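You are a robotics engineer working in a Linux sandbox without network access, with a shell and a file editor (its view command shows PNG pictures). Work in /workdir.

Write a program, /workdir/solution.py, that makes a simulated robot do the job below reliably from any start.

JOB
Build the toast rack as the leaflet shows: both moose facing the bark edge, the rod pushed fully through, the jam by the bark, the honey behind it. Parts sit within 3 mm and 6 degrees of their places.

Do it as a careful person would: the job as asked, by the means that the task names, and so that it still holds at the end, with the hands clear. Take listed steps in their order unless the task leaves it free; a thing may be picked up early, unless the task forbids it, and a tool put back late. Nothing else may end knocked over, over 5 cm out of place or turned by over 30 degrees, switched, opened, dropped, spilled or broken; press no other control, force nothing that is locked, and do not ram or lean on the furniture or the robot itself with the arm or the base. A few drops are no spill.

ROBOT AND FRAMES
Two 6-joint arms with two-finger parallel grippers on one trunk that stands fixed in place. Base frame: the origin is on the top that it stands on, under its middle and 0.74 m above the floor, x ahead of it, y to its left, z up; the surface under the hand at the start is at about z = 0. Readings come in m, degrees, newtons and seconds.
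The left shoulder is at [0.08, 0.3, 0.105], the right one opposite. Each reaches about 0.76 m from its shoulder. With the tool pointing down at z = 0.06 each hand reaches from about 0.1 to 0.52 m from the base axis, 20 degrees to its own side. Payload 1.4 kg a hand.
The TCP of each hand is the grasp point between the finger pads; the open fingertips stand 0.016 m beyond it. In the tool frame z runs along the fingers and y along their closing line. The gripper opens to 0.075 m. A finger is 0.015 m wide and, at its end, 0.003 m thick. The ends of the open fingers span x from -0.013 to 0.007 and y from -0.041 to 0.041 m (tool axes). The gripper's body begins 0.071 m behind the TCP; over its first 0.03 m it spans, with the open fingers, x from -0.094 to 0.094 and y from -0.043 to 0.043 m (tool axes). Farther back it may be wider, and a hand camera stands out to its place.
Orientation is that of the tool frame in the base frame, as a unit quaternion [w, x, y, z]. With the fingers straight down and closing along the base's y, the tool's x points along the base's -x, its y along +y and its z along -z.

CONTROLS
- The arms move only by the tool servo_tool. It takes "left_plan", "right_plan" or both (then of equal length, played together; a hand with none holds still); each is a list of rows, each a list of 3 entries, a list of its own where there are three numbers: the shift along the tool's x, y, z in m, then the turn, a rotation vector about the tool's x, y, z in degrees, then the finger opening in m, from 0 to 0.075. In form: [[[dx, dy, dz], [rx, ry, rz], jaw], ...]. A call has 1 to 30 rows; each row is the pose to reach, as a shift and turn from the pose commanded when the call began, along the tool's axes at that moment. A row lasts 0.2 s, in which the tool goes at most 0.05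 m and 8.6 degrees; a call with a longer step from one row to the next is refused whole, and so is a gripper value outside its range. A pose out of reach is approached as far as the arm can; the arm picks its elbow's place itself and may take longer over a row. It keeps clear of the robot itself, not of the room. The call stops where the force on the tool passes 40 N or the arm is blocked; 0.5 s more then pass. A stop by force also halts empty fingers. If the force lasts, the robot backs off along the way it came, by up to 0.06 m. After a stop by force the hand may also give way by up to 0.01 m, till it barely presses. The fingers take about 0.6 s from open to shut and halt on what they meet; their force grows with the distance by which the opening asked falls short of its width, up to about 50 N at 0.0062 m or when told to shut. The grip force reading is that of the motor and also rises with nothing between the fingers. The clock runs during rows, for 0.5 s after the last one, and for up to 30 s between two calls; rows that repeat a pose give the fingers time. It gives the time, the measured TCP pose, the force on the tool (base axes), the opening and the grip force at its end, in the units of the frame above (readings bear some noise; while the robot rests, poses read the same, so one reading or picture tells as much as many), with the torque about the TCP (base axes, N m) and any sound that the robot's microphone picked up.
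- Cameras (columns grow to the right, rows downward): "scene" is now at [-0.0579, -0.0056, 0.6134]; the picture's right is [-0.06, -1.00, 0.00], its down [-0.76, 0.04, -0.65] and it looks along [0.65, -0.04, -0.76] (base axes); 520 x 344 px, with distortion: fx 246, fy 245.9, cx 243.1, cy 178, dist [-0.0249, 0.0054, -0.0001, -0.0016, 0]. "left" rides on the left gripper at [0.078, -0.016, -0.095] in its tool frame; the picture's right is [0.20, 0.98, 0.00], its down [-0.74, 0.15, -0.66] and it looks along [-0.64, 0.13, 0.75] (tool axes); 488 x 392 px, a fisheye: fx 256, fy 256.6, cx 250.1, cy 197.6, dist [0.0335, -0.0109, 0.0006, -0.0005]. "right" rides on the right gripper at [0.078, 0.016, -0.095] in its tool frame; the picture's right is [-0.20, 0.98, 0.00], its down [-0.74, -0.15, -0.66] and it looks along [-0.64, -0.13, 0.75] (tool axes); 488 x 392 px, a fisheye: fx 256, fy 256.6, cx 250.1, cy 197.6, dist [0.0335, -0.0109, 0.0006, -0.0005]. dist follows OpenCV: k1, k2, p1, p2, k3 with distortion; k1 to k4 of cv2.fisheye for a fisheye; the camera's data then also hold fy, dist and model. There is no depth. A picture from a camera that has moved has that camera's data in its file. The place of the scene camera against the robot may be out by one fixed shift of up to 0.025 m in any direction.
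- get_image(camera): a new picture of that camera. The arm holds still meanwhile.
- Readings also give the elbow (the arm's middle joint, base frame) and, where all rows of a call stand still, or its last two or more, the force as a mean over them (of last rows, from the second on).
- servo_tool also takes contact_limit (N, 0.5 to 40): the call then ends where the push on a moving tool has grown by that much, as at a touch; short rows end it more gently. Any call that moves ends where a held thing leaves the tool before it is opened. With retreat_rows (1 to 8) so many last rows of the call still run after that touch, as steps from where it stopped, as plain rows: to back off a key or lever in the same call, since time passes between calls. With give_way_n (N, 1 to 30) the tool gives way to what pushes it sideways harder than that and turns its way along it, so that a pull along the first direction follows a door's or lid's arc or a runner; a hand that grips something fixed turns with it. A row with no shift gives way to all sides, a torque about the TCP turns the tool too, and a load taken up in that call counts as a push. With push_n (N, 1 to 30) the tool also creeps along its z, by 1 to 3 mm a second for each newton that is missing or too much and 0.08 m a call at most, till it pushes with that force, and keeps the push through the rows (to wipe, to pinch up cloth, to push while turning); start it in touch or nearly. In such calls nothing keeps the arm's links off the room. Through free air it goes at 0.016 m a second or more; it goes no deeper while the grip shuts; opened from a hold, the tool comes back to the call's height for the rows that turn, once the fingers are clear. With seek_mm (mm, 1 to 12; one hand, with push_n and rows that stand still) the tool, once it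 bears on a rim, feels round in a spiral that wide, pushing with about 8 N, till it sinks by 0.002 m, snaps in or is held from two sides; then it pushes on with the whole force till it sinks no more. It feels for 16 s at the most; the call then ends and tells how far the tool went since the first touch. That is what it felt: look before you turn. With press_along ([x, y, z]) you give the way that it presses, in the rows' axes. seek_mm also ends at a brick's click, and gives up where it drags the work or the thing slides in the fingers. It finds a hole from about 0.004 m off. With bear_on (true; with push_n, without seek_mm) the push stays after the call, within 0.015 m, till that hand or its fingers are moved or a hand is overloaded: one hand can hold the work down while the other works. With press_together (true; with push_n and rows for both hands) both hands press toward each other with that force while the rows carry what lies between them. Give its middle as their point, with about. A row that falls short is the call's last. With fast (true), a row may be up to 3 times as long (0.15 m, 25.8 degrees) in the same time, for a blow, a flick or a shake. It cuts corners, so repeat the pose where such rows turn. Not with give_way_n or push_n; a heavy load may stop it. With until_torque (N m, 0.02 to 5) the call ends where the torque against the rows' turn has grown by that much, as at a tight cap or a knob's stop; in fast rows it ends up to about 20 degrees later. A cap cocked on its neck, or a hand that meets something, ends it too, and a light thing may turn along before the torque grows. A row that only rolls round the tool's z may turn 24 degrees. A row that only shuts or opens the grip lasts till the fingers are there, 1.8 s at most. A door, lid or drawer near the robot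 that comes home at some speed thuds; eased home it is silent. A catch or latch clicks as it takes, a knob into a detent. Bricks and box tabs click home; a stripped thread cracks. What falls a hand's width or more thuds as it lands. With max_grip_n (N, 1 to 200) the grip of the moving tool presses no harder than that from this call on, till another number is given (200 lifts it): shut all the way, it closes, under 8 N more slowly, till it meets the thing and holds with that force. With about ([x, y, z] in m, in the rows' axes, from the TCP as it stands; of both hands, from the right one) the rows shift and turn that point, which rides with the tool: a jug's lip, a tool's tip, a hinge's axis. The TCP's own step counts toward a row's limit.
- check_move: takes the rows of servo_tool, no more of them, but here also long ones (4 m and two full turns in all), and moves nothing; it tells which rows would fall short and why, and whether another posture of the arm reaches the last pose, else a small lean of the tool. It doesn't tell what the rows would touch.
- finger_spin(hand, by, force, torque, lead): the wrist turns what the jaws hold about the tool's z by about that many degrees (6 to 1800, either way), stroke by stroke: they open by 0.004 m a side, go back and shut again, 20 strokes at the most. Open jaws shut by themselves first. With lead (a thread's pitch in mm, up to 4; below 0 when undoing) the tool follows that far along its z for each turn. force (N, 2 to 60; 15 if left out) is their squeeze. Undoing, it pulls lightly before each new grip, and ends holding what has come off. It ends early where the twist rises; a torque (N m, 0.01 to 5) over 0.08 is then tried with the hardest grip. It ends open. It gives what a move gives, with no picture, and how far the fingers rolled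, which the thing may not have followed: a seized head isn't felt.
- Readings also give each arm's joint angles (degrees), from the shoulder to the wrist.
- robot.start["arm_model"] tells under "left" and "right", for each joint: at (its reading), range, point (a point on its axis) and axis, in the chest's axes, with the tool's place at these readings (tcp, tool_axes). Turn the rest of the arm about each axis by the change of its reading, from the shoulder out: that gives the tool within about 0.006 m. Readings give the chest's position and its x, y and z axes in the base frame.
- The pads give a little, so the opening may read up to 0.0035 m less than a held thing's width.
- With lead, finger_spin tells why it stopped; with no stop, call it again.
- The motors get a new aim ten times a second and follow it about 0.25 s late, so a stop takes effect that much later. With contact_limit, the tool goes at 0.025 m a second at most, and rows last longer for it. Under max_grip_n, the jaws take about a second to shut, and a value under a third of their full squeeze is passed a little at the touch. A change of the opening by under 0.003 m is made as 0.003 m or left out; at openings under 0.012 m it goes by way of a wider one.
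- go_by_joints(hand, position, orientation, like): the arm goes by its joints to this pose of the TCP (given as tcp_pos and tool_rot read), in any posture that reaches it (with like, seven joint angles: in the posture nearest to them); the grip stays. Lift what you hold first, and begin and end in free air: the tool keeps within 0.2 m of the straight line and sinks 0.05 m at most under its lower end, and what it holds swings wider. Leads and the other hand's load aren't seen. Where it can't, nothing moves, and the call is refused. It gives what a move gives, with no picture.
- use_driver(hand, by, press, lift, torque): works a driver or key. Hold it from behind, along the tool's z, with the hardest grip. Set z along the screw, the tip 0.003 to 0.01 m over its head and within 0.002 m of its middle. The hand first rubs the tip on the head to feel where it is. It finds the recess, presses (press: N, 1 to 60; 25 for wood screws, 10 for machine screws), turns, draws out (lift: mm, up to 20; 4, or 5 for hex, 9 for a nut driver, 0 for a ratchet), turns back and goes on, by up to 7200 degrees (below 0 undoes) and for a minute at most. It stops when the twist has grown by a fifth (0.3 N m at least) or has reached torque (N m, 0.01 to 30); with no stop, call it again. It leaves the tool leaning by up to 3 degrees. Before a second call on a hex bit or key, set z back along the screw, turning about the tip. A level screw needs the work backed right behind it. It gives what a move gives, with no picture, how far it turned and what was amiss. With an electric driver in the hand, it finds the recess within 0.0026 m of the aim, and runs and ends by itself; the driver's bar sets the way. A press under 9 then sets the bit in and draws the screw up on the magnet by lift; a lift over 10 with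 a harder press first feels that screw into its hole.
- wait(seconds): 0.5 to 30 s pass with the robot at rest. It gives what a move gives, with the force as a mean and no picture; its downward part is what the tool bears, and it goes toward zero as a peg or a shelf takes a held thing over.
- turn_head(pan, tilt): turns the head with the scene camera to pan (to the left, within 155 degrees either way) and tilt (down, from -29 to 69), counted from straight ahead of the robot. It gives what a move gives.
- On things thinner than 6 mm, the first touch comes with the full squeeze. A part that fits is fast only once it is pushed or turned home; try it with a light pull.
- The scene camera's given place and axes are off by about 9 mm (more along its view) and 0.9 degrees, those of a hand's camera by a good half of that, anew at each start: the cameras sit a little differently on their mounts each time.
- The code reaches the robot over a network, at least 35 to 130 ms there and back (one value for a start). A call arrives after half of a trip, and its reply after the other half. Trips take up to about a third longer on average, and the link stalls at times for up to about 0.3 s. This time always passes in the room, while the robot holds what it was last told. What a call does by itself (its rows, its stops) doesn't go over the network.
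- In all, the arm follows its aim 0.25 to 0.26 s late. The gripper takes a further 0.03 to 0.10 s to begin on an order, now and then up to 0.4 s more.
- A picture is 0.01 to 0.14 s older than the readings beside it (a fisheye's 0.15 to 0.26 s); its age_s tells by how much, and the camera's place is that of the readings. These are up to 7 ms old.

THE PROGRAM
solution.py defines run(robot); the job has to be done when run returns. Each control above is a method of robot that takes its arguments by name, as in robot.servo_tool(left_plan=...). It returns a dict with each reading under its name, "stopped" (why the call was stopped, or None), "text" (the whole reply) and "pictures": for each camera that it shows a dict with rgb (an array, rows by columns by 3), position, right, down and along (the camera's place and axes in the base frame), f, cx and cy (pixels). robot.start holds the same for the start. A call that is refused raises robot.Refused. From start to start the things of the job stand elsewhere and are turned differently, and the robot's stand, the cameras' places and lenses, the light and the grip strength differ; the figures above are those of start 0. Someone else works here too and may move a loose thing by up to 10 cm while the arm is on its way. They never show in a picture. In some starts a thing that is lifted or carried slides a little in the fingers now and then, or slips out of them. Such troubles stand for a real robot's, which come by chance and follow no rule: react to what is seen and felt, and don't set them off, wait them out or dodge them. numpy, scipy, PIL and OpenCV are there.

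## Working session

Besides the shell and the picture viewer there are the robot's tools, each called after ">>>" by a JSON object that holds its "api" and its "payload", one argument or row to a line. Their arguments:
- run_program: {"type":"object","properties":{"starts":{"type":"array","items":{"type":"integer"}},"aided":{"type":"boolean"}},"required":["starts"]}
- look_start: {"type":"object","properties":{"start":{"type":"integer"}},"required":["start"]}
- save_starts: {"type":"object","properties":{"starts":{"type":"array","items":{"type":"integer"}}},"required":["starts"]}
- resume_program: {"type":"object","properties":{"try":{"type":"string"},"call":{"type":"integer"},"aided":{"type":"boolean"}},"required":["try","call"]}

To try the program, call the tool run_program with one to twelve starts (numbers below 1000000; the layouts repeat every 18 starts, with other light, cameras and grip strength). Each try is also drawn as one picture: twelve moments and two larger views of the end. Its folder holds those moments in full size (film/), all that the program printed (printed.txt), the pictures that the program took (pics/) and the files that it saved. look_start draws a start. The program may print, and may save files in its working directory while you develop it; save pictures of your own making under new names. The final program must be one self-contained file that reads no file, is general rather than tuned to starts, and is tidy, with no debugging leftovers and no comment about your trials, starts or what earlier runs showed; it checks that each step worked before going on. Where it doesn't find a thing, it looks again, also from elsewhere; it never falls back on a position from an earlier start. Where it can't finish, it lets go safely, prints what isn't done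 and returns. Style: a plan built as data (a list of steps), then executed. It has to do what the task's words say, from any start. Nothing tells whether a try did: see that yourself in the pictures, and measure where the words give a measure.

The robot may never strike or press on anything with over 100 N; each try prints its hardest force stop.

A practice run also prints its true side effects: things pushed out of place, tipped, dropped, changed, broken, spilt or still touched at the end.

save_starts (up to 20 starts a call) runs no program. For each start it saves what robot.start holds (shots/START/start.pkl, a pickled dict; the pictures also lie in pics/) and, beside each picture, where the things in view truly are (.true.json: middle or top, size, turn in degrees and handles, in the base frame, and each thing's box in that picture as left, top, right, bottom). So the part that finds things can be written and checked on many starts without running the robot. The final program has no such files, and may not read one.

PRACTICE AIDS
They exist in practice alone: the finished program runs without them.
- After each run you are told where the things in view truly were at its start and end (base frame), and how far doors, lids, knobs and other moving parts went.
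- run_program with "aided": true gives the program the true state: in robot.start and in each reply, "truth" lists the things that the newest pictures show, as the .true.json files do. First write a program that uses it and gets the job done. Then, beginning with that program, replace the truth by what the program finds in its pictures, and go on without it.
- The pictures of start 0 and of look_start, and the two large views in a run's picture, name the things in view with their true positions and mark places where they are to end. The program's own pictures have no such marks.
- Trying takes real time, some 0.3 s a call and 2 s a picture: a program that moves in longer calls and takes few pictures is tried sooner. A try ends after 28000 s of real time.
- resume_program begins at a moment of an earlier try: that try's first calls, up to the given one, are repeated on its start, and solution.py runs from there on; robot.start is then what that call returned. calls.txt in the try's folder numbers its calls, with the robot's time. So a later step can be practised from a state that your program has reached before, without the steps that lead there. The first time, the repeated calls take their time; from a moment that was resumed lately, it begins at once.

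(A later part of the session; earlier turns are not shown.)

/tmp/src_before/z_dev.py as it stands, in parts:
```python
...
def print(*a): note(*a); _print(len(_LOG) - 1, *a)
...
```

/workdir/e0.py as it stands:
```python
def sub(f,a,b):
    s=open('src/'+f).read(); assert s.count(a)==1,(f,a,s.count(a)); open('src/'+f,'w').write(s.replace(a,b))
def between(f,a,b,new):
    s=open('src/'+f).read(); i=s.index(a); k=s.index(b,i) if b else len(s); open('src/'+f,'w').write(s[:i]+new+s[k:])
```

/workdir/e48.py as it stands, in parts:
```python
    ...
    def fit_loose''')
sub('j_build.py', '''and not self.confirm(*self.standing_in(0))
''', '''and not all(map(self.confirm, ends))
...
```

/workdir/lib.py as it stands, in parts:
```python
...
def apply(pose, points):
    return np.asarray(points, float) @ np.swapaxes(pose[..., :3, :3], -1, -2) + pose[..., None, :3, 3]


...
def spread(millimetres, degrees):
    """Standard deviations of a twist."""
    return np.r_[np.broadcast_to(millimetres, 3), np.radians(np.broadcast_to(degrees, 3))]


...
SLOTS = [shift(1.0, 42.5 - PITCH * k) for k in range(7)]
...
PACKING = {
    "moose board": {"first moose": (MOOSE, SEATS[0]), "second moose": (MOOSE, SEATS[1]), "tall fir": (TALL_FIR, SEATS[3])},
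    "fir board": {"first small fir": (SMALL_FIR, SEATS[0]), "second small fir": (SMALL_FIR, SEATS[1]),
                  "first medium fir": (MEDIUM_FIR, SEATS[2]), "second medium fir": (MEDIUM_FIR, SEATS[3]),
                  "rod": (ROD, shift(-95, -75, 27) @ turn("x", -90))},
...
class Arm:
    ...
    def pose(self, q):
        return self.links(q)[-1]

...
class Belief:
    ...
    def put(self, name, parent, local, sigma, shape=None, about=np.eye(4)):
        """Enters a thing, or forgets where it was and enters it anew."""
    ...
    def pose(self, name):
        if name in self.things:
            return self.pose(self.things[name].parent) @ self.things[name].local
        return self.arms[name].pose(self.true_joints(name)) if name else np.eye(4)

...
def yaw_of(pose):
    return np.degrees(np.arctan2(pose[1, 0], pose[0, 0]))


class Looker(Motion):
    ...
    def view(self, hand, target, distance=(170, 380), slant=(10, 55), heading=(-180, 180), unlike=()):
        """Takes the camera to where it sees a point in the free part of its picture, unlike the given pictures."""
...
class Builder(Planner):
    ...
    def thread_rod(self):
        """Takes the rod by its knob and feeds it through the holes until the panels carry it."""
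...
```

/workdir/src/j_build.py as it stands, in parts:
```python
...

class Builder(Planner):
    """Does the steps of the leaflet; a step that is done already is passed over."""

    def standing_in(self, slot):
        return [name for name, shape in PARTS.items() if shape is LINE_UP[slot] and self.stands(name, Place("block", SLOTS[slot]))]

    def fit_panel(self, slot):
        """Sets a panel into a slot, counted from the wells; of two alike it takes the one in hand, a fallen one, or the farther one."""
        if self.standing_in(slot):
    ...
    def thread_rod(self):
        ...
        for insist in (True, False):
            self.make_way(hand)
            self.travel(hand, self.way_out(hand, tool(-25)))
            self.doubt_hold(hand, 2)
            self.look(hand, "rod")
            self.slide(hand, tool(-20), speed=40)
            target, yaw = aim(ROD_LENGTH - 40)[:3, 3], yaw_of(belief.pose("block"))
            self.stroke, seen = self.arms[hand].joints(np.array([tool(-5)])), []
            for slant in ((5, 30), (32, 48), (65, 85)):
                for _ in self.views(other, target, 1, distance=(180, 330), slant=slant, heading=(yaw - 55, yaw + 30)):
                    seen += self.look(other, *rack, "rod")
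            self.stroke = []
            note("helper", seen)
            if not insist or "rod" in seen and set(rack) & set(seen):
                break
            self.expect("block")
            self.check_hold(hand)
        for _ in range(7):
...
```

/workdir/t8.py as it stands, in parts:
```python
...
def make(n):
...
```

View /workdir/v/a.png

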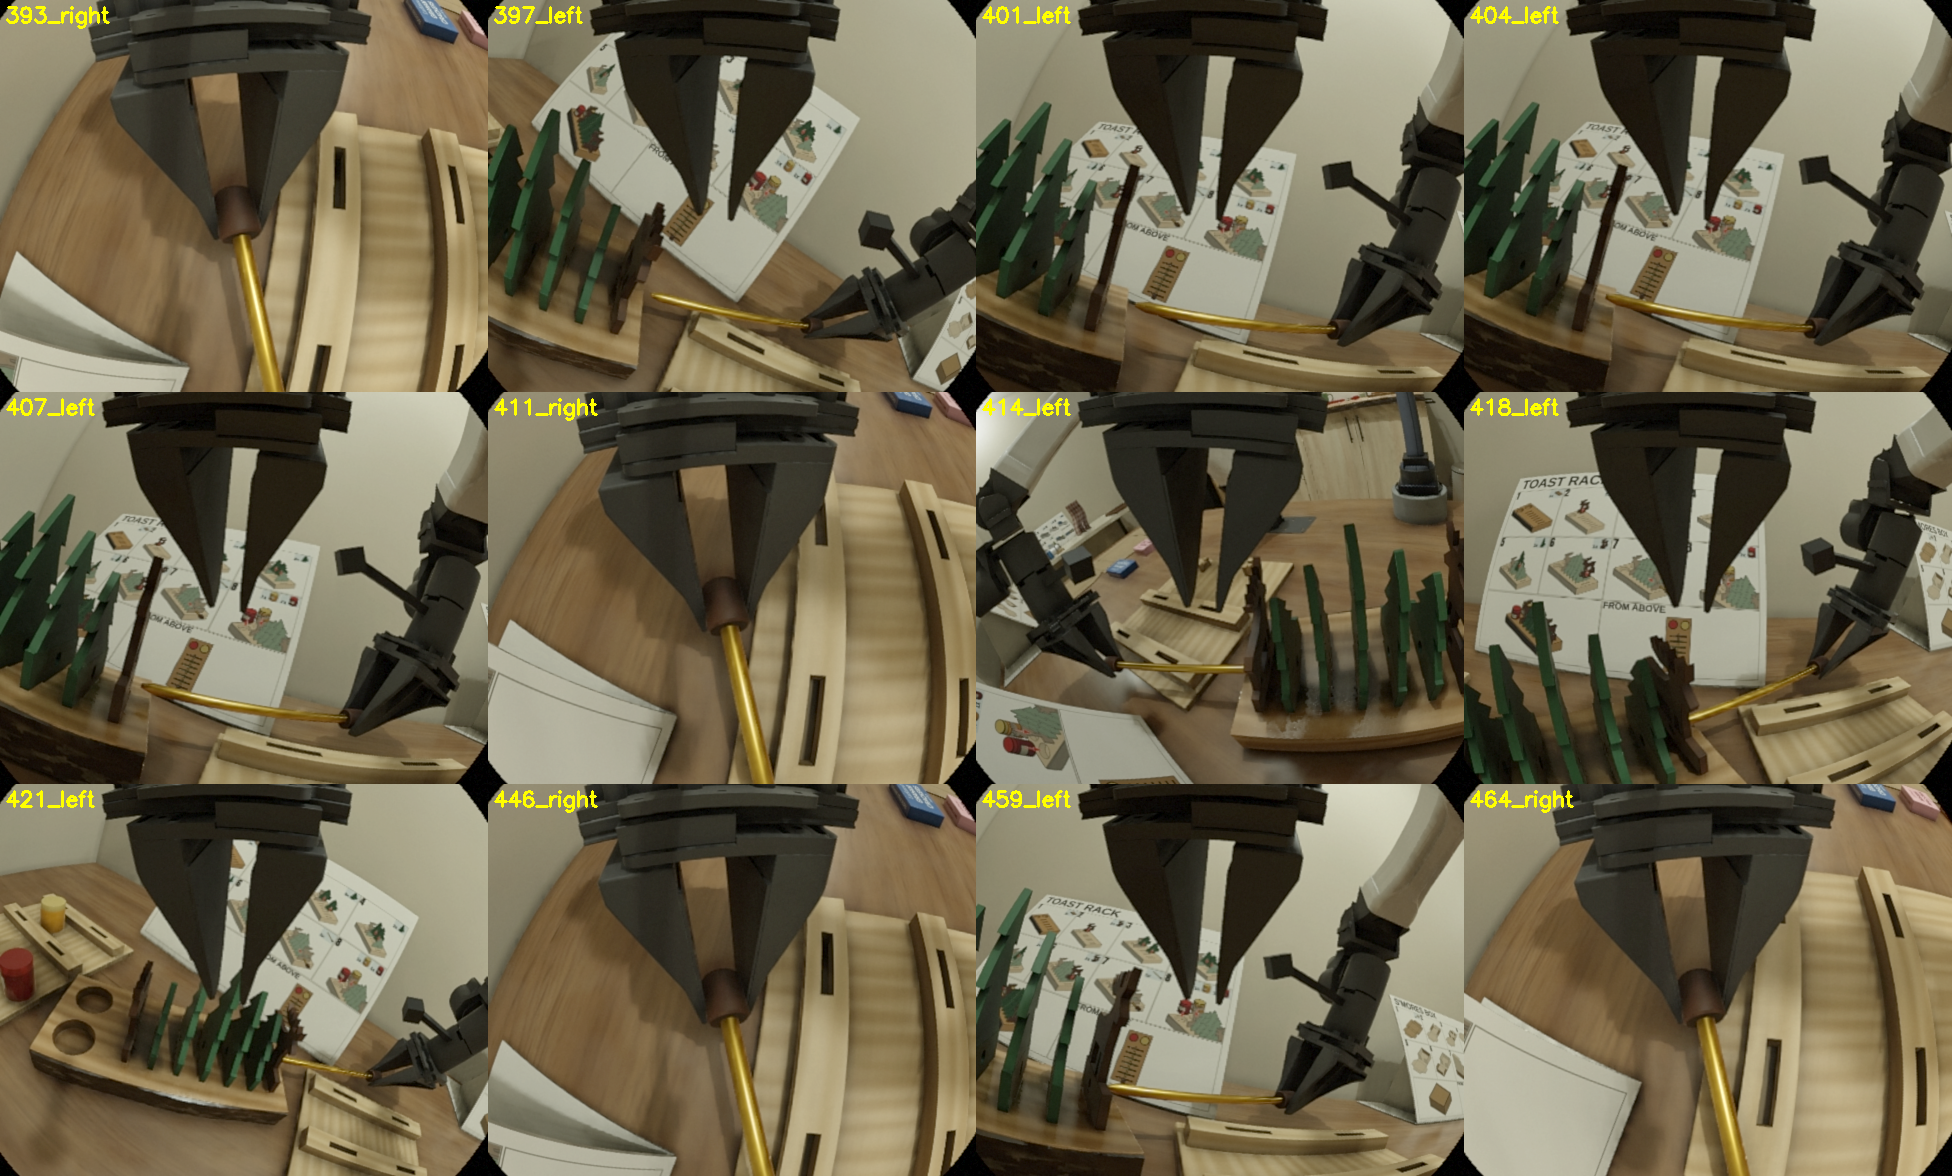

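```bash
cd /workdir && cat t8.py; head -30 t8a.base; python - <<'E'
import cv2,numpy as np
ims=[]
for n,c in (('414_left',(270,278)),('418_left',(228,325)),('421_left',(285,280))):
    im=cv2.imread(f'runs/039_start121/pics/{n}.png'); im=(255*(im/255.)**0.5).astype(np.uint8)[::-1,::-1]; ims.append(cv2.resize(im[c[1]-50:c[1]+50,c[0]-50:c[0]+50],None,fx=6,fy=6,interpolation=cv2.INTER_CUBIC))
cv2.imwrite('v/a.png',np.hstack(ims))
E
```

```text
"""offline whole job with a kinematic fake and perfect sight"""
from fake import *
import lib
NOTES=[]
lib.note=lambda *a:NOTES.append(a); lib.FORCE_CORNER=0
Belief.observe=lambda s,*a,**k:1.0
Motion.picture=lambda s,h:type('P',(),dict(hand=h,joints=dict(s.joints)))()
Finder.fit_best=lambda *a:True
def make(n):
    f=Fake(n); j=Builder(f); furnish(j,n); j.calibrated=set(HANDS); j.surveyed=set(HANDS); j.missing=set(); j.fence=j.belief.pose('leaflet')[:2,3]+(60,0)
    og=Handler.grasp
    W=j.W={h:0 for h in HANDS}; f.width=lambda h:W[h]/1000
    def grasp(name,grip): W[grip.hand]=grip.width-.7; og(j,name,grip)
    def release(hand): Handler.release(j,hand); W[hand]=0
    j.grasp=grasp; j.release=release
    for h in HANDS: j.rise(h)
    return j
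if __name__=='__main__':
  for n in map(int,sys.argv[1:]):
    t=time.process_time(); j=make(n); NOTES.clear()
    try:
        for step in PLAN:
            if step.arguments and step.arguments[0] in JARS and step.arguments[0] not in j.belief.things: continue
            if step.action is Builder.inspect and not JARS.keys()<=j.belief.things.keys(): continue
            step.action(j,*step.arguments)
    except Trouble as e: print('TROUBLE',step.words,e)
    print(n,f'cpu {time.process_time()-t:.0f} rows {j.robot.rows}',' '.join(f"{a[3][0]}{a[2]:.2f}"+('' if a[7]=='block' else '*' if a[7] else '!') for a in NOTES if a[0]=='take'),flush=True)
0 cpu 16 rows 1180 l1.00 r1.00 r1.00 r1.00 r1.00 l1.00 l1.00 r0.95 l0.80 l0.80
1 cpu 15 rows 1304 l1.00 l1.00 r1.00 r1.00 l1.00 l1.00 l1.00* r0.80 r0.56 l0.80 l0.80
2 cpu 14 rows 1317 l1.00 l1.00 l1.00 r1.00 l1.00 l1.00 l1.00* r0.77 r0.74 l0.80 l0.79
3 cpu 15 rows 1241 l1.00 l1.00 r1.00 r1.00 r1.00 l1.00* l0.78 l1.00 r0.74 l0.80 l0.80
4 cpu 15 rows 1283 l1.00 l1.00 r1.00 l1.00 l1.00 l1.00 l1.00* l0.80 r0.74 l0.80 l0.80
5 cpu 14 rows 1285 l1.00 l1.00 l1.00 r1.00 l1.00 l1.00 l1.00* r0.77 r0.74 l0.72 l0.80
6 cpu 14 rows 1230 l1.00 l1.00 r1.00 r1.00 r1.00 l1.00* l0.78 l1.00 r0.74 l0.80 l0.80
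7 cpu 14 rows 1272 l1.00 l1.00 r1.00 r1.00 r1.00 l1.00 l1.00* r0.80 r0.74 l0.80 l0.80
8 cpu 15 rows 1065 l1.00 r1.00 r1.00 r1.00 r1.00 r1.00 l1.00 r0.91 l0.80
```

View /workdir/v/a.png

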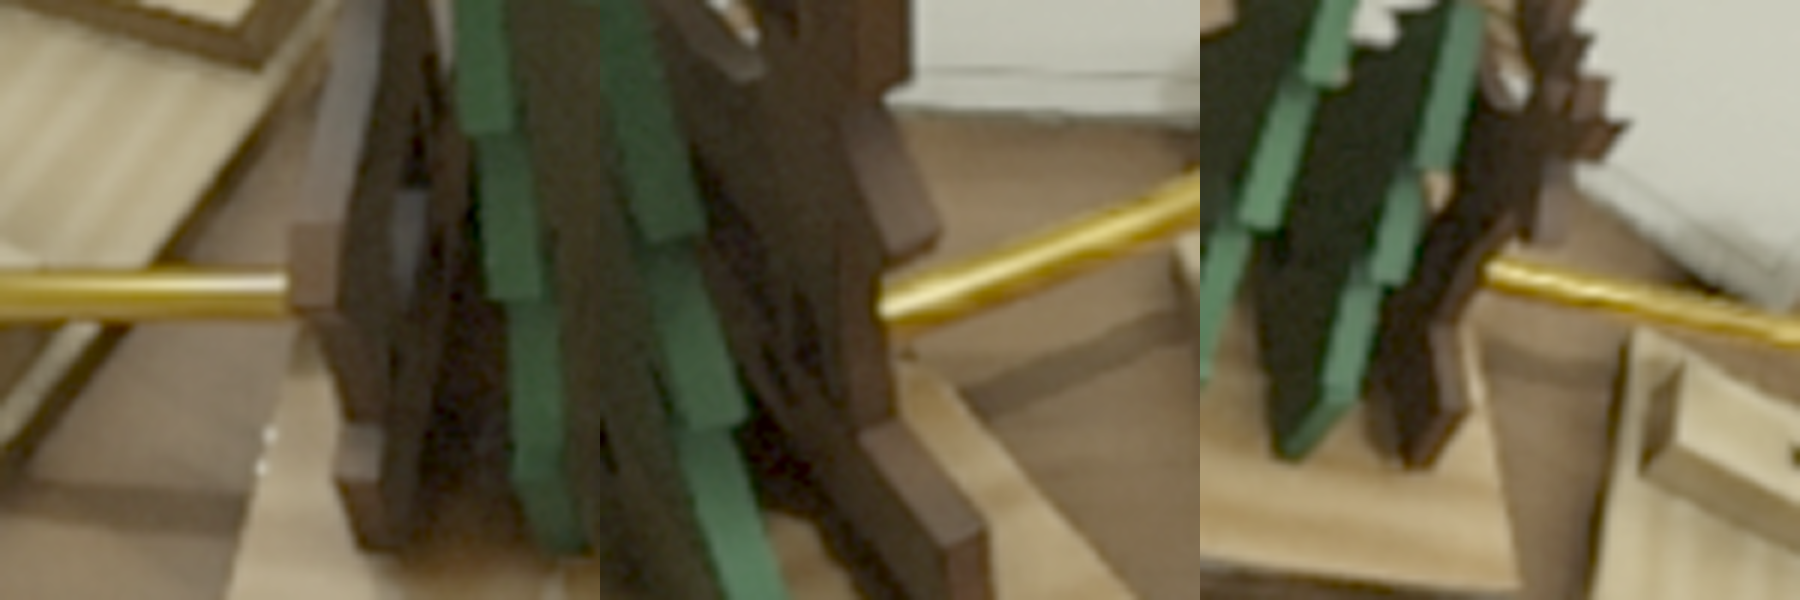

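```bash
cd /workdir && cat > t46.py <<'E'
"""which helper views exist at the rod, per layout"""
from t8 import *
from multiprocessing import Pool
class Done(Exception): pass
def one(n):
    j=make(n); b=j.belief
    for name,slot in (('first moose',0),('second moose',6),('first small fir',1),('second small fir',5),('first medium fir',2),('second medium fir',4),('tall fir',3)):
        b.put(name,'block',SLOTS[slot],spread(.1,.1))
    out=[]; ov=j.views
    def views(other,target,count,pictures=None,**k):
        yaw=yaw_of(b.pose('block'))
        for label,slant,heading in (('top',(5,30),(-55,30)),('topany',(5,30),(-180,180)),('mid',(32,48),(-55,30)),('far',(20,48),(150,235)),('low',(65,85),(-55,30))):
            ok=j.view(other,target,distance=(180,330),slant=slant,heading=np.add(yaw,heading))
            e=(inv(b.pose('block'))@b.pose(other+' camera'))[:3,3]-apply(inv(b.pose('block')),[target])[0]
            out.append(f"{label}:{np.round(e).astype(int).tolist() if ok else None}")
        raise Done
    j.views=views
    try: j.thread_rod()
    except Done: pass
    return n,round(yaw_of(b.pose('block'))),' '.join(out)
if __name__=='__main__':
    with Pool(2) as p:
        for r in p.imap(one,range(18)): print(*r,flush=True)
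E
python t46.py
```

```text
0 5 top:None topany:None mid:[-171, 59, 166] far:None low:[-170, 5, 76]
1 -7 top:None topany:[11, 152, 286] mid:[-166, 97, 176] far:[124, 158, 206] low:[-169, 123, 88]
2 0 top:[-109, 11, 191] topany:[-87, 2, 201] mid:[-119, 12, 179] far:[97, 129, 206] low:[-163, 107, 84]
3 6 top:[-109, 11, 191] topany:[45, 108, 269] mid:[-143, 44, 167] far:[82, 103, 230] low:[-163, 107, 84]
4 -1 top:[-109, 11, 191] topany:[45, 108, 269] mid:[-164, 91, 172] far:[97, 129, 206] low:[-185, 90, 81]
5 8 top:[-109, 11, 191] topany:[-87, 2, 201] mid:[-119, 12, 179] far:[89, 125, 221] low:[-163, 107, 84]
6 0 top:[-109, 11, 191] topany:[45, 108, 269] mid:[-153, 46, 149] far:[82, 103, 230] low:[-185, 90, 81]
7 -1 top:[-109, 11, 191] topany:[-87, 2, 201] mid:[-118, 19, 183] far:[82, 103, 230] low:[-185, 90, 81]
8 -3 top:None topany:None mid:[-144, 19, 151] far:None low:[-179, -16, 79]
9 -7 top:[-109, 11, 191] topany:[-87, 2, 201] mid:[-119, 12, 179] far:[102, 141, 192] low:[-163, 107, 84]
10 18 top:None topany:None mid:[-169, 73, 176] far:[150, 143, 190] low:[-185, 90, 81]
11 0 top:[-109, 11, 191] topany:[45, 108, 269] mid:[-164, 91, 172] far:[72, 99, 236] low:[-185, 90, 81]
12 -4 top:None topany:None mid:[-144, 19, 151] far:None low:[-170, 5, 76]
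13 26 top:None topany:None mid:[-166, 102, 183] far:[166, 123, 238] low:[-169, 123, 88]
14 2 top:None topany:None mid:[-171, 59, 166] far:None low:[-170, 5, 76]
15 3 top:[-109, 11, 191] topany:[-87, 2, 201] mid:[-118, 19, 183] far:[82, 103, 230] low:[-185, 90, 81]
16 6 top:None topany:None mid:[-171, 59, 166] far:None low:[-170, 5, 76]
17 -2 top:None topany:None mid:[-144, 19, 151] far:[108, 139, 219] low:[-183, 24, 74]
```

```bash
cd /workdir && python - <<'E'
from e0 import *
sub('j_build.py','''class Builder(Planner):''','''# The slants of the views of the rod in front of its hole, and their headings from the block's: first from behind, then over the bark.
ROD_VIEWS = [((20, 48), (150, 235)), ((5, 30), (-55, 30)), ((32, 48), (-55, 30)), ((65, 85), (-55, 30))]


class Builder(Planner):''')
sub('j_build.py','''            for slant in ((5, 30), (32, 48), (65, 85)):
                for _ in self.views(other, target, 1, distance=(180, 330), slant=slant, heading=(yaw - 55, yaw + 30)):''','''            for slant, heading in ROD_VIEWS:
                for _ in self.views(other, target, 1, distance=(180, 330), slant=slant, heading=np.add(heading, yaw)):''')
E
./build.sh && (python t8.py 0 1 2 3 4 5 6 7 8 > t8a.new & python t8.py 9 10 11 12 13 14 15 16 17 > t8b.new; wait; cat t8a.new t8b.new) && ./build.sh dev x0.py
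```

```text
0 cpu 14 rows 1220 l1.00 r1.00 r1.00 r1.00 r1.00 l1.00 l1.00 r0.95 l0.80 l0.80
1 cpu 14 rows 1347 l1.00 l1.00 r1.00 r1.00 l1.00 l1.00 l1.00* r0.80 r0.56 l0.80 l0.80
2 cpu 13 rows 1363 l1.00 l1.00 l1.00 r1.00 l1.00 l1.00 l1.00* r0.77 r0.74 l0.80 l0.79
3 cpu 17 rows 1286 l1.00 l1.00 r1.00 r1.00 r1.00 l1.00* l0.78 l1.00 r0.74 l0.80 l0.80
4 cpu 15 rows 1331 l1.00 l1.00 r1.00 l1.00 l1.00 l1.00 l1.00* l0.80 r0.74 l0.80 l0.80
5 cpu 13 rows 1313 l1.00 l1.00 l1.00 r1.00 l1.00 l1.00 l1.00* r0.77 r0.74 l0.72 l0.80
6 cpu 14 rows 1268 l1.00 l1.00 r1.00 r1.00 r1.00 l1.00* l0.78 l1.00 r0.74 l0.80 l0.80
7 cpu 14 rows 1326 l1.00 l1.00 r1.00 r1.00 r1.00 l1.00 l1.00* r0.80 r0.74 l0.80 l0.80
8 cpu 15 rows 1079 l1.00 r1.00 r1.00 r1.00 r1.00 r1.00 l1.00 r0.91 l0.80
9 cpu 15 rows 1282 l1.00 l1.00 l1.00 l1.00 l1.00 l1.00 l1.00* r0.75 r0.74 l0.80 l0.80
10 cpu 17 rows 1224 l1.00 r1.00 r1.00 r1.00 r1.00 r1.00 l1.00 r0.95 l0.69 l0.80
11 cpu 14 rows 1333 l1.00 l1.00 r1.00 r1.00 r1.00 l1.00 l1.00* r0.80 r0.74 l0.80 l0.80
12 cpu 15 rows 1374 l1.00 r1.00 r1.00 r1.00 r1.00 l1.00* l0.78 l1.00 r0.74 l0.80 l0.80
13 cpu 15 rows 1365 l1.00 r1.00 r1.00 r1.00 r1.00 r1.00 l1.00* r0.58 r0.91 l0.80 l0.80
14 cpu 14 rows 1249 l1.00 r1.00 r1.00 r1.00 r1.00 r1.00 l1.00 r0.95 l0.80 l0.80
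15 cpu 15 rows 1303 l1.00 l1.00 r1.00 r1.00 r1.00 l1.00* l0.78 l1.00 r0.74 l0.80 l0.80
16 cpu 14 rows 1231 l1.00 r1.00 r1.00 r1.00 r1.00 r1.00 l1.00 r0.95 l0.80 l0.35
17 cpu 13 rows 1250 l1.00 r1.00 r1.00 r1.00 r1.00 r1.00 l1.00 r0.91 l0.80 l0.67
```

>>> {"api": "run_program", "payload": {
  "starts": [139,157,175,193,136,154,172,130,145,143]
}}

```text
start 139: the program ran to its end; ended at 680 s after 453 calls; force stops 0; side effects: none; picture: runs/041_start139/film.png
truly, at the start (base frame, m): slotted maple block middle [0.332, 0.011, 0.017], turned -64.0 degrees; moose end panel middle [0.34, 0.351, 0.065], turned -90.0 degrees; small fir divider middle [0.33, -0.216, 0.058], turned -86.0 degrees; medium fir divider middle [0.415, -0.21, 0.068], turned -86.0 degrees; tall fir divider middle [0.426, 0.235, 0.078], turned -90.0 degrees; medium fir divider middle [0.422, -0.326, 0.068], turned -86.0 degrees; small fir divider middle [0.337, -0.331, 0.058], turned -86.0 degrees; moose end panel middle [0.341, 0.235, 0.065], turned -90.0 degrees; brass tie rod middle [0.235, -0.28, 0.027], turned -86.0 degrees; mini jam jar middle [0.264, 0.204, 0.035], turned -145.0 degrees; mini honey jar middle [0.383, 0.31, 0.035], turned -177.0 degrees; moose parts board middle [0.336, 0.293, 0.013], turned -90.0 degrees; fir parts board middle [0.329, -0.274, 0.014], turned -86.0 degrees; leaflet middle [0.6, 0.004, 0.133], turned -95.0 degrees; cracker pack middle [0.28, -0.637, 0.011], turned -88.0 degrees; marshmallow pack middle [0.18, -0.653, 0.012], turned -94.0 degrees
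truly, at the end (base frame, m): slotted maple block middle [0.332, 0.011, 0.017], turned -64.0 degrees; moose end panel middle [0.314, 0.05, 0.073], turned 26.0 degrees; small fir divider middle [0.371, -0.067, 0.066], turned -154.0 degrees; medium fir divider middle [0.359, -0.043, 0.076], turned -154.0 degrees; tall fir divider middle [0.349, -0.02, 0.086], turned -154.0 degrees; medium fir divider middle [0.337, 0.004, 0.076], turned 26.0 degrees; small fir divider middle [0.325, 0.027, 0.066], turned 26.0 degrees; moose end panel middle [0.382, -0.09, 0.073], turned 26.0 degrees; brass tie rod middle [0.351, -0.025, 0.044], turned -64.0 degrees; mini jam jar middle [0.264, 0.086, 0.045], turned -70.0 degrees; mini honey jar middle [0.316, 0.112, 0.045], turned 128.0 degrees; fir parts board middle [0.329, -0.274, 0.014], turned -86.0 degrees; moose parts board middle [0.336, 0.293, 0.013], turned -90.0 degrees; cracker pack middle [0.28, -0.637, 0.011], turned -88.0 degrees; marshmallow pack middle [0.18, -0.653, 0.012], turned -94.0 degrees; milk chocolate middle [0.095, -0.655, 0.008], turned -87.0 degrees
453 The toast rack is built.
cpu 45 calls 454 time 680

start 157: the program ran to its end; ended at 821 s after 529 calls; force stops 0; side effects: none; picture: runs/041_start157/film.png
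truly, at the start (base frame, m): slotted maple block middle [0.332, 0.011, 0.017], turned -64.0 degrees; moose end panel middle [0.34, 0.351, 0.065], turned -90.0 degrees; small fir divider middle [0.33, -0.216, 0.058], turned -86.0 degrees; medium fir divider middle [0.415, -0.21, 0.068], turned -86.0 degrees; tall fir divider middle [0.426, 0.235, 0.078], turned -90.0 degrees; medium fir divider middle [0.422, -0.326, 0.068], turned -86.0 degrees; small fir divider middle [0.337, -0.331, 0.058], turned -86.0 degrees; moose end panel middle [0.341, 0.235, 0.065], turned -90.0 degrees; brass tie rod middle [0.235, -0.28, 0.027], turned -86.0 degrees; mini jam jar middle [0.264, 0.204, 0.035], turned -145.0 degrees; mini honey jar middle [0.383, 0.31, 0.035], turned -177.0 degrees; moose parts board middle [0.336, 0.293, 0.013], turned -90.0 degrees; fir parts board middle [0.329, -0.274, 0.014], turned -86.0 degrees; leaflet middle [0.6, 0.004, 0.133], turned -95.0 degrees; cracker pack middle [0.28, -0.637, 0.011], turned -88.0 degrees; marshmallow pack middle [0.18, -0.653, 0.012], turned -94.0 degrees
truly, at the end (base frame, m): slotted maple block middle [0.332, 0.011, 0.017], turned -64.0 degrees; moose end panel middle [0.315, 0.05, 0.073], turned 26.0 degrees; small fir divider middle [0.371, -0.067, 0.066], turned -154.0 degrees; medium fir divider middle [0.359, -0.043, 0.076], turned -154.0 degrees; tall fir divider middle [0.348, -0.02, 0.086], turned -154.0 degrees; medium fir divider middle [0.337, 0.004, 0.076], turned 26.0 degrees; small fir divider middle [0.326, 0.026, 0.066], turned 26.0 degrees; moose end panel middle [0.381, -0.09, 0.073], turned 26.0 degrees; brass tie rod middle [0.351, -0.025, 0.044], turned -64.0 degrees; mini jam jar middle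 [0.264, 0.087, 0.045], turned -69.0 degrees; mini honey jar middle [0.316, 0.112, 0.045], turned 147.0 degrees; fir parts board middle [0.329, -0.274, 0.014], turned -86.0 degrees; moose parts board middle [0.336, 0.293, 0.013], turned -90.0 degrees; cracker pack middle [0.28, -0.637, 0.011], turned -88.0 degrees; marshmallow pack middle [0.18, -0.653, 0.012], turned -94.0 degrees; milk chocolate middle [0.095, -0.655, 0.008], turned -87.0 degrees
529 The toast rack is built.
cpu 58 calls 530 time 821

start 175: the program ran to its end; ended at 765 s after 474 calls; force stops 0; side effects: none; picture: runs/041_start175/film.png
truly, at the start (base frame, m): slotted maple block middle [0.332, 0.011, 0.017], turned -64.0 degrees; moose end panel middle [0.34, 0.351, 0.065], turned -90.0 degrees; small fir divider middle [0.33, -0.216, 0.058], turned -86.0 degrees; medium fir divider middle [0.415, -0.21, 0.068], turned -86.0 degrees; tall fir divider middle [0.426, 0.235, 0.078], turned -90.0 degrees; medium fir divider middle [0.422, -0.326, 0.068], turned -86.0 degrees; small fir divider middle [0.337, -0.331, 0.058], turned -86.0 degrees; moose end panel middle [0.341, 0.235, 0.065], turned -90.0 degrees; brass tie rod middle [0.235, -0.28, 0.027], turned -86.0 degrees; mini jam jar middle [0.264, 0.204, 0.035], turned -145.0 degrees; mini honey jar middle [0.383, 0.31, 0.035], turned -177.0 degrees; moose parts board middle [0.336, 0.293, 0.013], turned -90.0 degrees; fir parts board middle [0.329, -0.274, 0.014], turned -86.0 degrees; leaflet middle [0.6, 0.004, 0.133], turned -95.0 degrees; cracker pack middle [0.28, -0.637, 0.011], turned -88.0 degrees; marshmallow pack middle [0.18, -0.653, 0.012], turned -94.0 degrees
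truly, at the end (base frame, m): slotted maple block middle [0.332, 0.011, 0.017], turned -64.0 degrees; moose end panel middle [0.314, 0.05, 0.073], turned 26.0 degrees; small fir divider middle [0.37, -0.067, 0.066], turned -154.0 degrees; medium fir divider middle [0.359, -0.043, 0.076], turned -154.0 degrees; tall fir divider middle [0.348, -0.02, 0.086], turned -154.0 degrees; medium fir divider middle [0.337, 0.004, 0.076], turned 26.0 degrees; small fir divider middle [0.325, 0.027, 0.066], turned 25.0 degrees; moose end panel middle [0.382, -0.09, 0.073], turned 26.0 degrees; brass tie rod middle [0.351, -0.025, 0.044], turned -64.0 degrees; mini jam jar middle [0.264, 0.087, 0.045], turned -80.0 degrees; mini honey jar middle [0.316, 0.112, 0.045], turned 107.0 degrees; moose parts board middle [0.336, 0.293, 0.013], turned -90.0 degrees; fir parts board middle [0.329, -0.274, 0.014], turned -86.0 degrees; cracker pack middle [0.28, -0.637, 0.011], turned -88.0 degrees; marshmallow pack middle [0.18, -0.653, 0.012], turned -94.0 degrees; milk chocolate middle [0.095, -0.655, 0.008], turned -87.0 degrees
474 The toast rack is built.
cpu 52 calls 475 time 765

start 193: the program ran to its end; ended at 693 s after 448 calls; force stops 0; side effects: none; picture: runs/041_start193/film.png
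truly, at the start (base frame, m): slotted maple block middle [0.332, 0.011, 0.017], turned -64.0 degrees; moose end panel middle [0.34, 0.351, 0.065], turned -90.0 degrees; small fir divider middle [0.33, -0.216, 0.058], turned -86.0 degrees; medium fir divider middle [0.415, -0.21, 0.068], turned -86.0 degrees; tall fir divider middle [0.426, 0.235, 0.078], turned -90.0 degrees; medium fir divider middle [0.422, -0.326, 0.068], turned -86.0 degrees; small fir divider middle [0.337, -0.331, 0.058], turned -86.0 degrees; moose end panel middle [0.341, 0.235, 0.065], turned -90.0 degrees; brass tie rod middle [0.235, -0.28, 0.027], turned -86.0 degrees; mini jam jar middle [0.264, 0.204, 0.035], turned -145.0 degrees; mini honey jar middle [0.383, 0.31, 0.035], turned -177.0 degrees; moose parts board middle [0.336, 0.293, 0.013], turned -90.0 degrees; fir parts board middle [0.329, -0.274, 0.014], turned -86.0 degrees; leaflet middle [0.6, 0.004, 0.133], turned -95.0 degrees; cracker pack middle [0.28, -0.637, 0.011], turned -88.0 degrees
truly, at the end (base frame, m): slotted maple block middle [0.332, 0.011, 0.017], turned -64.0 degrees; moose end panel middle [0.314, 0.051, 0.073], turned 26.0 degrees; small fir divider middle [0.371, -0.067, 0.066], turned -154.0 degrees; medium fir divider middle [0.359, -0.043, 0.076], turned -154.0 degrees; tall fir divider middle [0.348, -0.02, 0.086], turned -154.0 degrees; medium fir divider middle [0.337, 0.004, 0.076], turned 26.0 degrees; small fir divider middle [0.325, 0.026, 0.066], turned 26.0 degrees; moose end panel middle [0.382, -0.09, 0.073], turned 26.0 degrees; brass tie rod middle [0.351, -0.025, 0.044], turned -64.0 degrees; mini jam jar middle [0.265, 0.087, 0.045], turned -90.0 degrees; mini honey jar middle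 [0.316, 0.112, 0.045], turned -172.0 degrees; moose parts board middle [0.336, 0.293, 0.013], turned -90.0 degrees; fir parts board middle [0.329, -0.274, 0.014], turned -86.0 degrees; cracker pack middle [0.28, -0.637, 0.011], turned -88.0 degrees; marshmallow pack middle [0.18, -0.653, 0.012], turned -94.0 degrees; milk chocolate middle [0.095, -0.655, 0.008], turned -87.0 degrees
448 The toast rack is built.
cpu 46 calls 449 time 693

start 136: the program ran to its end; ended at 779 s after 474 calls; force stops 0; side effects: none; picture: runs/041_start136/film.png
truly, at the start (base frame, m): slotted maple block middle [0.343, 0.008, 0.017], turned -72.0 degrees; moose end panel middle [0.357, 0.348, 0.065], turned -91.0 degrees; small fir divider middle [0.353, -0.216, 0.058], turned -88.0 degrees; medium fir divider middle [0.438, -0.213, 0.068], turned -88.0 degrees; tall fir divider middle [0.439, 0.23, 0.078], turned -91.0 degrees; medium fir divider middle [0.442, -0.329, 0.068], turned -88.0 degrees; small fir divider middle [0.358, -0.332, 0.058], turned -88.0 degrees; moose end panel middle [0.354, 0.232, 0.065], turned -91.0 degrees; brass tie rod middle [0.256, -0.278, 0.027], turned -88.0 degrees; mini jam jar middle [0.157, 0.266, 0.025], turned -161.0 degrees; mini honey jar middle [0.273, 0.407, 0.035], turned -129.0 degrees; fir parts board middle [0.35, -0.274, 0.014], turned -88.0 degrees; moose parts board middle [0.351, 0.291, 0.013], turned -91.0 degrees; leaflet middle [0.599, 0.009, 0.133], turned -88.0 degrees; cracker pack middle [0.28, -0.637, 0.011], turned -88.0 degrees; marshmallow pack middle [0.18, -0.653, 0.012], turned -94.0 degrees
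truly, at the end (base frame, m): slotted maple block middle [0.343, 0.008, 0.017], turned -72.0 degrees; moose end panel middle [0.331, 0.049, 0.073], turned 18.0 degrees; small fir divider middle [0.371, -0.075, 0.066], turned -162.0 degrees; medium fir divider middle [0.363, -0.05, 0.076], turned -162.0 degrees; tall fir divider middle [0.355, -0.025, 0.086], turned -162.0 degrees; medium fir divider middle [0.347, -0.001, 0.076], turned 18.0 degrees; small fir divider middle [0.339, 0.024, 0.066], turned 18.0 degrees; moose end panel middle [0.379, -0.1, 0.073], turned 18.0 degrees; brass tie rod middle [0.356, -0.031, 0.044], turned -72.0 degrees; mini jam jar middle [0.286, 0.091, 0.045], turned -124.0 degrees; mini honey jar middle [0.341, 0.11, 0.045], turned 137.0 degrees; moose parts board middle [0.351, 0.291, 0.013], turned -91.0 degrees; fir parts board middle [0.35, -0.274, 0.014], turned -88.0 degrees; cracker pack middle [0.28, -0.637, 0.011], turned -88.0 degrees; marshmallow pack middle [0.18, -0.653, 0.012], turned -94.0 degrees; milk chocolate middle [0.095, -0.655, 0.008], turned -87.0 degrees
430 Setback at 'set the honey into the well behind it': the honey does not stand right
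474 The toast rack is built.
cpu 50 calls 475 time 779

start 154: the program ran to its end; ended at 734 s after 467 calls; force stops 0; side effects: none; picture: runs/041_start154/film.png
truly, at the start (base frame, m): slotted maple block middle [0.343, 0.008, 0.017], turned -72.0 degrees; moose end panel middle [0.357, 0.348, 0.065], turned -91.0 degrees; small fir divider middle [0.353, -0.216, 0.058], turned -88.0 degrees; medium fir divider middle [0.438, -0.213, 0.068], turned -88.0 degrees; tall fir divider middle [0.439, 0.23, 0.078], turned -91.0 degrees; medium fir divider middle [0.442, -0.329, 0.068], turned -88.0 degrees; small fir divider middle [0.358, -0.332, 0.058], turned -88.0 degrees; moose end panel middle [0.354, 0.232, 0.065], turned -91.0 degrees; brass tie rod middle [0.256, -0.278, 0.027], turned -88.0 degrees; mini jam jar middle [0.157, 0.266, 0.025], turned -161.0 degrees; mini honey jar middle [0.273, 0.407, 0.035], turned -129.0 degrees; fir parts board middle [0.35, -0.274, 0.014], turned -88.0 degrees; moose parts board middle [0.351, 0.291, 0.013], turned -91.0 degrees; leaflet middle [0.599, 0.009, 0.133], turned -88.0 degrees; cracker pack middle [0.28, -0.637, 0.011], turned -88.0 degrees; marshmallow pack middle [0.18, -0.653, 0.012], turned -94.0 degrees
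truly, at the end (base frame, m): slotted maple block middle [0.343, 0.008, 0.017], turned -72.0 degrees; moose end panel middle [0.331, 0.048, 0.073], turned 18.0 degrees; small fir divider middle [0.37, -0.075, 0.066], turned -162.0 degrees; medium fir divider middle [0.362, -0.05, 0.076], turned -162.0 degrees; tall fir divider middle [0.355, -0.025, 0.086], turned -162.0 degrees; medium fir divider middle [0.347, 0.0, 0.076], turned 18.0 degrees; small fir divider middle [0.339, 0.024, 0.066], turned 17.0 degrees; moose end panel middle [0.378, -0.1, 0.073], turned 18.0 degrees; brass tie rod middle [0.356, -0.031, 0.044], turned -73.0 degrees; mini jam jar middle [0.286, 0.091, 0.045], turned -124.0 degrees; mini honey jar middle [0.341, 0.11, 0.045], turned 88.0 degrees; moose parts board middle [0.351, 0.291, 0.013], turned -91.0 degrees; fir parts board middle [0.35, -0.274, 0.014], turned -88.0 degrees; cracker pack middle [0.28, -0.637, 0.011], turned -88.0 degrees; marshmallow pack middle [0.18, -0.653, 0.012], turned -94.0 degrees; milk chocolate middle [0.095, -0.655, 0.008], turned -87.0 degrees
467 The toast rack is built.
cpu 51 calls 468 time 734

start 172: the program ran to its end; ended at 770 s after 484 calls; force stops 0; side effects: none; picture: runs/041_start172/film.png
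truly, at the start (base frame, m): slotted maple block middle [0.343, 0.008, 0.017], turned -72.0 degrees; moose end panel middle [0.357, 0.348, 0.065], turned -91.0 degrees; small fir divider middle [0.353, -0.216, 0.058], turned -88.0 degrees; medium fir divider middle [0.438, -0.213, 0.068], turned -88.0 degrees; tall fir divider middle [0.439, 0.23, 0.078], turned -91.0 degrees; medium fir divider middle [0.442, -0.329, 0.068], turned -88.0 degrees; small fir divider middle [0.358, -0.332, 0.058], turned -88.0 degrees; moose end panel middle [0.354, 0.232, 0.065], turned -91.0 degrees; brass tie rod middle [0.256, -0.278, 0.027], turned -88.0 degrees; mini jam jar middle [0.157, 0.266, 0.025], turned -161.0 degrees; mini honey jar middle [0.273, 0.407, 0.035], turned -129.0 degrees; fir parts board middle [0.35, -0.274, 0.014], turned -88.0 degrees; moose parts board middle [0.351, 0.291, 0.013], turned -91.0 degrees; leaflet middle [0.599, 0.009, 0.133], turned -88.0 degrees; cracker pack middle [0.28, -0.637, 0.011], turned -88.0 degrees; marshmallow pack middle [0.18, -0.653, 0.012], turned -94.0 degrees
truly, at the end (base frame, m): slotted maple block middle [0.343, 0.008, 0.017], turned -72.0 degrees; moose end panel middle [0.331, 0.048, 0.073], turned 18.0 degrees; small fir divider middle [0.371, -0.075, 0.066], turned -162.0 degrees; medium fir divider middle [0.363, -0.05, 0.076], turned -162.0 degrees; tall fir divider middle [0.355, -0.025, 0.086], turned -162.0 degrees; medium fir divider middle [0.347, -0.001, 0.076], turned 18.0 degrees; small fir divider middle [0.339, 0.024, 0.066], turned 18.0 degrees; moose end panel middle [0.379, -0.1, 0.073], turned 18.0 degrees; brass tie rod middle [0.357, -0.031, 0.044], turned -72.0 degrees; mini jam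 jar middle [0.287, 0.093, 0.045], turned -144.0 degrees; mini honey jar middle [0.341, 0.11, 0.045], turned -122.0 degrees; moose parts board middle [0.351, 0.291, 0.013], turned -92.0 degrees; fir parts board middle [0.35, -0.274, 0.014], turned -88.0 degrees; cracker pack middle [0.28, -0.637, 0.011], turned -88.0 degrees; marshmallow pack middle [0.18, -0.653, 0.012], turned -94.0 degrees; milk chocolate middle [0.095, -0.655, 0.008], turned -87.0 degrees
484 The toast rack is built.
cpu 51 calls 485 time 770

start 130: the program ran to its end; ended at 781 s after 498 calls; force stops 0; side effects: none; picture: runs/041_start130/film.png
truly, at the start (base frame, m): slotted maple block middle [0.319, 0.118, 0.017], turned -91.0 degrees; moose end panel middle [0.339, 0.452, 0.065], turned -95.0 degrees; small fir divider middle [0.353, -0.112, 0.058], turned -83.0 degrees; medium fir divider middle [0.437, -0.102, 0.068], turned -83.0 degrees; tall fir divider middle [0.413, 0.329, 0.078], turned -95.0 degrees; medium fir divider middle [0.452, -0.217, 0.068], turned -83.0 degrees; small fir divider middle [0.367, -0.227, 0.058], turned -83.0 degrees; moose end panel middle [0.329, 0.337, 0.065], turned -95.0 degrees; brass tie rod middle [0.261, -0.182, 0.027], turned -83.0 degrees; mini jam jar middle [0.226, 0.493, 0.035], turned 1.0 degrees; mini honey jar middle [0.193, 0.157, 0.025], turned 156.0 degrees; moose parts board middle [0.329, 0.395, 0.013], turned -95.0 degrees; fir parts board middle [0.355, -0.17, 0.014], turned -83.0 degrees; cracker pack middle [0.28, -0.537, 0.011], turned -88.0 degrees; marshmallow pack middle [0.18, -0.553, 0.012], turned -94.0 degrees; brown pizza box left lid wing middle [0.383, -0.662, 0.002], turned to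 0.0 degrees (shut 90.0, open 0.0)
truly, at the end (base frame, m): slotted maple block middle [0.319, 0.118, 0.017], turned -91.0 degrees; moose end panel middle [0.317, 0.005, 0.073], turned -1.0 degrees; small fir divider middle [0.32, 0.134, 0.066], turned -1.0 degrees; medium fir divider middle [0.32, 0.108, 0.076], turned -1.0 degrees; tall fir divider middle [0.319, 0.082, 0.086], turned 179.0 degrees; medium fir divider middle [0.318, 0.057, 0.076], turned -1.0 degrees; small fir divider middle [0.317, 0.03, 0.066], turned 179.0 degrees; moose end panel middle [0.321, 0.16, 0.073], turned -1.0 degrees; brass tie rod middle [0.318, 0.077, 0.044], turned -91.0 degrees; mini jam jar middle [0.293, 0.216, 0.045], turned 36.0 degrees; mini honey jar middle [0.35, 0.215, 0.045], turned -43.0 degrees; moose parts board middle [0.329, 0.395, 0.013], turned -95.0 degrees; cracker pack middle [0.28, -0.537, 0.011], turned -88.0 degrees; marshmallow pack middle [0.18, -0.553, 0.012], turned -94.0 degrees; fir parts board middle [0.355, -0.17, 0.014], turned -83.0 degrees; milk chocolate middle [0.095, -0.555, 0.008], turned -87.0 degrees
truly, parts that move: brown pizza box left lid wing turns from 90 (shut) to 0 (open) degrees: 0 at the start, 0 to 0 on the way, 0 at the end; brown pizza box left back ear turns from 90 (shut) to 0 (open) degrees: 0 at the start, 0 to 0 on the way, 0 at the end
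418 Setback at 'set the jam into the well by the bark': the jam slipped out of the left hand
498 The toast rack is built.
cpu 47 calls 499 time 781

start 145: the program ran to its end; ended at 850 s after 530 calls; force stops 0; side effects: none; picture: runs/041_start145/film.png
truly, at the start (base frame, m): slotted maple block middle [0.275, 0.168, 0.017], turned -97.0 degrees; moose end panel middle [0.29, 0.498, 0.065], turned -90.0 degrees; small fir divider middle [0.271, -0.069, 0.058], turned -96.0 degrees; medium fir divider middle [0.356, -0.078, 0.068], turned -96.0 degrees; tall fir divider middle [0.375, 0.382, 0.078], turned -90.0 degrees; medium fir divider middle [0.344, -0.193, 0.068], turned -96.0 degrees; small fir divider middle [0.259, -0.184, 0.058], turned -96.0 degrees; moose end panel middle [0.29, 0.382, 0.065], turned -90.0 degrees; brass tie rod middle [0.166, -0.116, 0.027], turned -96.0 degrees; mini jam jar middle [0.222, 0.419, 0.035], turned 60.0 degrees; mini honey jar middle [0.434, 0.419, 0.029], turned -171.0 degrees; moose parts board middle [0.285, 0.44, 0.013], turned -90.0 degrees; fir parts board middle [0.26, -0.126, 0.014], turned -96.0 degrees; cracker pack middle [0.23, -0.487, 0.011], turned -88.0 degrees; brown pizza box left lid wing middle [0.333, -0.612, 0.002], turned to 0.0 degrees (shut 90.0, open 0.0); marshmallow pack middle [0.13, -0.503, 0.012], turned -94.0 degrees
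truly, at the end (base frame, m): slotted maple block middle [0.275, 0.168, 0.017], turned -97.0 degrees; moose end panel middle [0.262, 0.056, 0.073], turned -7.0 degrees; small fir divider middle [0.278, 0.184, 0.066], turned -7.0 degrees; medium fir divider middle [0.269, 0.107, 0.076], turned -7.0 degrees; tall fir divider middle [0.272, 0.133, 0.086], turned 173.0 degrees; medium fir divider middle [0.276, 0.159, 0.076], turned 173.0 degrees; small fir divider middle [0.266, 0.081, 0.066], turned 173.0 degrees; moose end panel middle [0.281, 0.21, 0.073], turned -7.0 degrees; brass tie rod middle [0.271, 0.127, 0.044], turned -97.0 degrees; mini jam jar middle [0.259, 0.268, 0.045], turned 84.0 degrees; mini honey jar middle [0.317, 0.261, 0.045], turned 92.0 degrees; moose parts board middle [0.285, 0.44, 0.013], turned -90.0 degrees; cracker pack middle [0.23, -0.487, 0.011], turned -88.0 degrees; marshmallow pack middle [0.13, -0.503, 0.012], turned -94.0 degrees; brown pizza box left back ear middle [0.226, -0.602, 0.002], turned to 0.0 degrees (shut 90.0, open 0.0); brown pizza box left lid wing middle [0.333, -0.612, 0.002], turned to 0.0 degrees (shut 90.0, open 0.0)
truly, parts that move: brown pizza box left lid wing turns from 90 (shut) to 0 (open) degrees: 0 at the start, 0 to 0 on the way, 0 at the end; brown pizza box left back ear turns from 90 (shut) to 0 (open) degrees: 0 at the start, 0 to 0 on the way, 0 at the end
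419 Setback at 'set the honey into the well behind it': the honey was not where it had been
421 Setback at 'set the honey into the well behind it': no grip picks the honey up
530 The toast rack is built.
cpu 58 calls 531 time 850

start 143: the program ran to its end; ended at 626 s after 395 calls; force stops 0; side effects: none; picture: runs/041_start143/film.png
truly, at the start (base frame, m): slotted maple block middle [0.303, 0.013, 0.017], turned -92.0 degrees; moose end panel middle [0.338, 0.357, 0.065], turned -90.0 degrees; small fir divider middle [0.336, -0.209, 0.058], turned -96.0 degrees; medium fir divider middle [0.421, -0.219, 0.068], turned -96.0 degrees; tall fir divider middle [0.422, 0.241, 0.078], turned -90.0 degrees; medium fir divider middle [0.408, -0.334, 0.068], turned -96.0 degrees; small fir divider middle [0.323, -0.325, 0.058], turned -96.0 degrees; moose end panel middle [0.337, 0.241, 0.065], turned -90.0 degrees; brass tie rod middle [0.231, -0.256, 0.027], turned -96.0 degrees; mini jam jar middle [0.479, 0.292, 0.025], turned 141.0 degrees; mini honey jar middle [0.455, 0.014, 0.025], turned 64.0 degrees; moose parts board middle [0.333, 0.299, 0.013], turned -90.0 degrees; fir parts board middle [0.325, -0.267, 0.014], turned -96.0 degrees; leaflet middle [0.6, -0.003, 0.133], turned -90.0 degrees; valve cartridge middle [0.31, -0.3, -0.287], turned -90.0 degrees; cracker pack middle [0.28, -0.637, 0.011], turned -88.0 degrees
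truly, at the end (base frame, m): slotted maple block middle [0.303, 0.013, 0.017], turned -92.0 degrees; moose end panel middle [0.305, 0.056, 0.073], turned -2.0 degrees; small fir divider middle [0.302, -0.074, 0.066], turned 178.0 degrees; medium fir divider middle [0.303, -0.048, 0.076], turned 178.0 degrees; tall fir divider middle [0.303, -0.022, 0.086], turned 178.0 degrees; medium fir divider middle [0.304, 0.004, 0.076], turned -2.0 degrees; small fir divider middle [0.305, 0.03, 0.066], turned -2.0 degrees; moose end panel middle [0.301, -0.1, 0.073], turned -2.0 degrees; brass tie rod middle [0.303, -0.028, 0.044], turned -92.0 degrees; mini jam jar middle [0.278, 0.112, 0.045], turned 87.0 degrees; mini honey jar middle [0.337, 0.11, 0.045], turned 90.0 degrees; moose parts board middle [0.333, 0.299, 0.013], turned -90.0 degrees; fir parts board middle [0.325, -0.267, 0.014], turned -96.0 degrees; cracker pack middle [0.28, -0.637, 0.011], turned -88.0 degrees; marshmallow pack middle [0.18, -0.653, 0.012], turned -94.0 degrees; milk chocolate middle [0.095, -0.655, 0.008], turned -87.0 degrees
395 The toast rack is built.
cpu 39 calls 396 time 626
```

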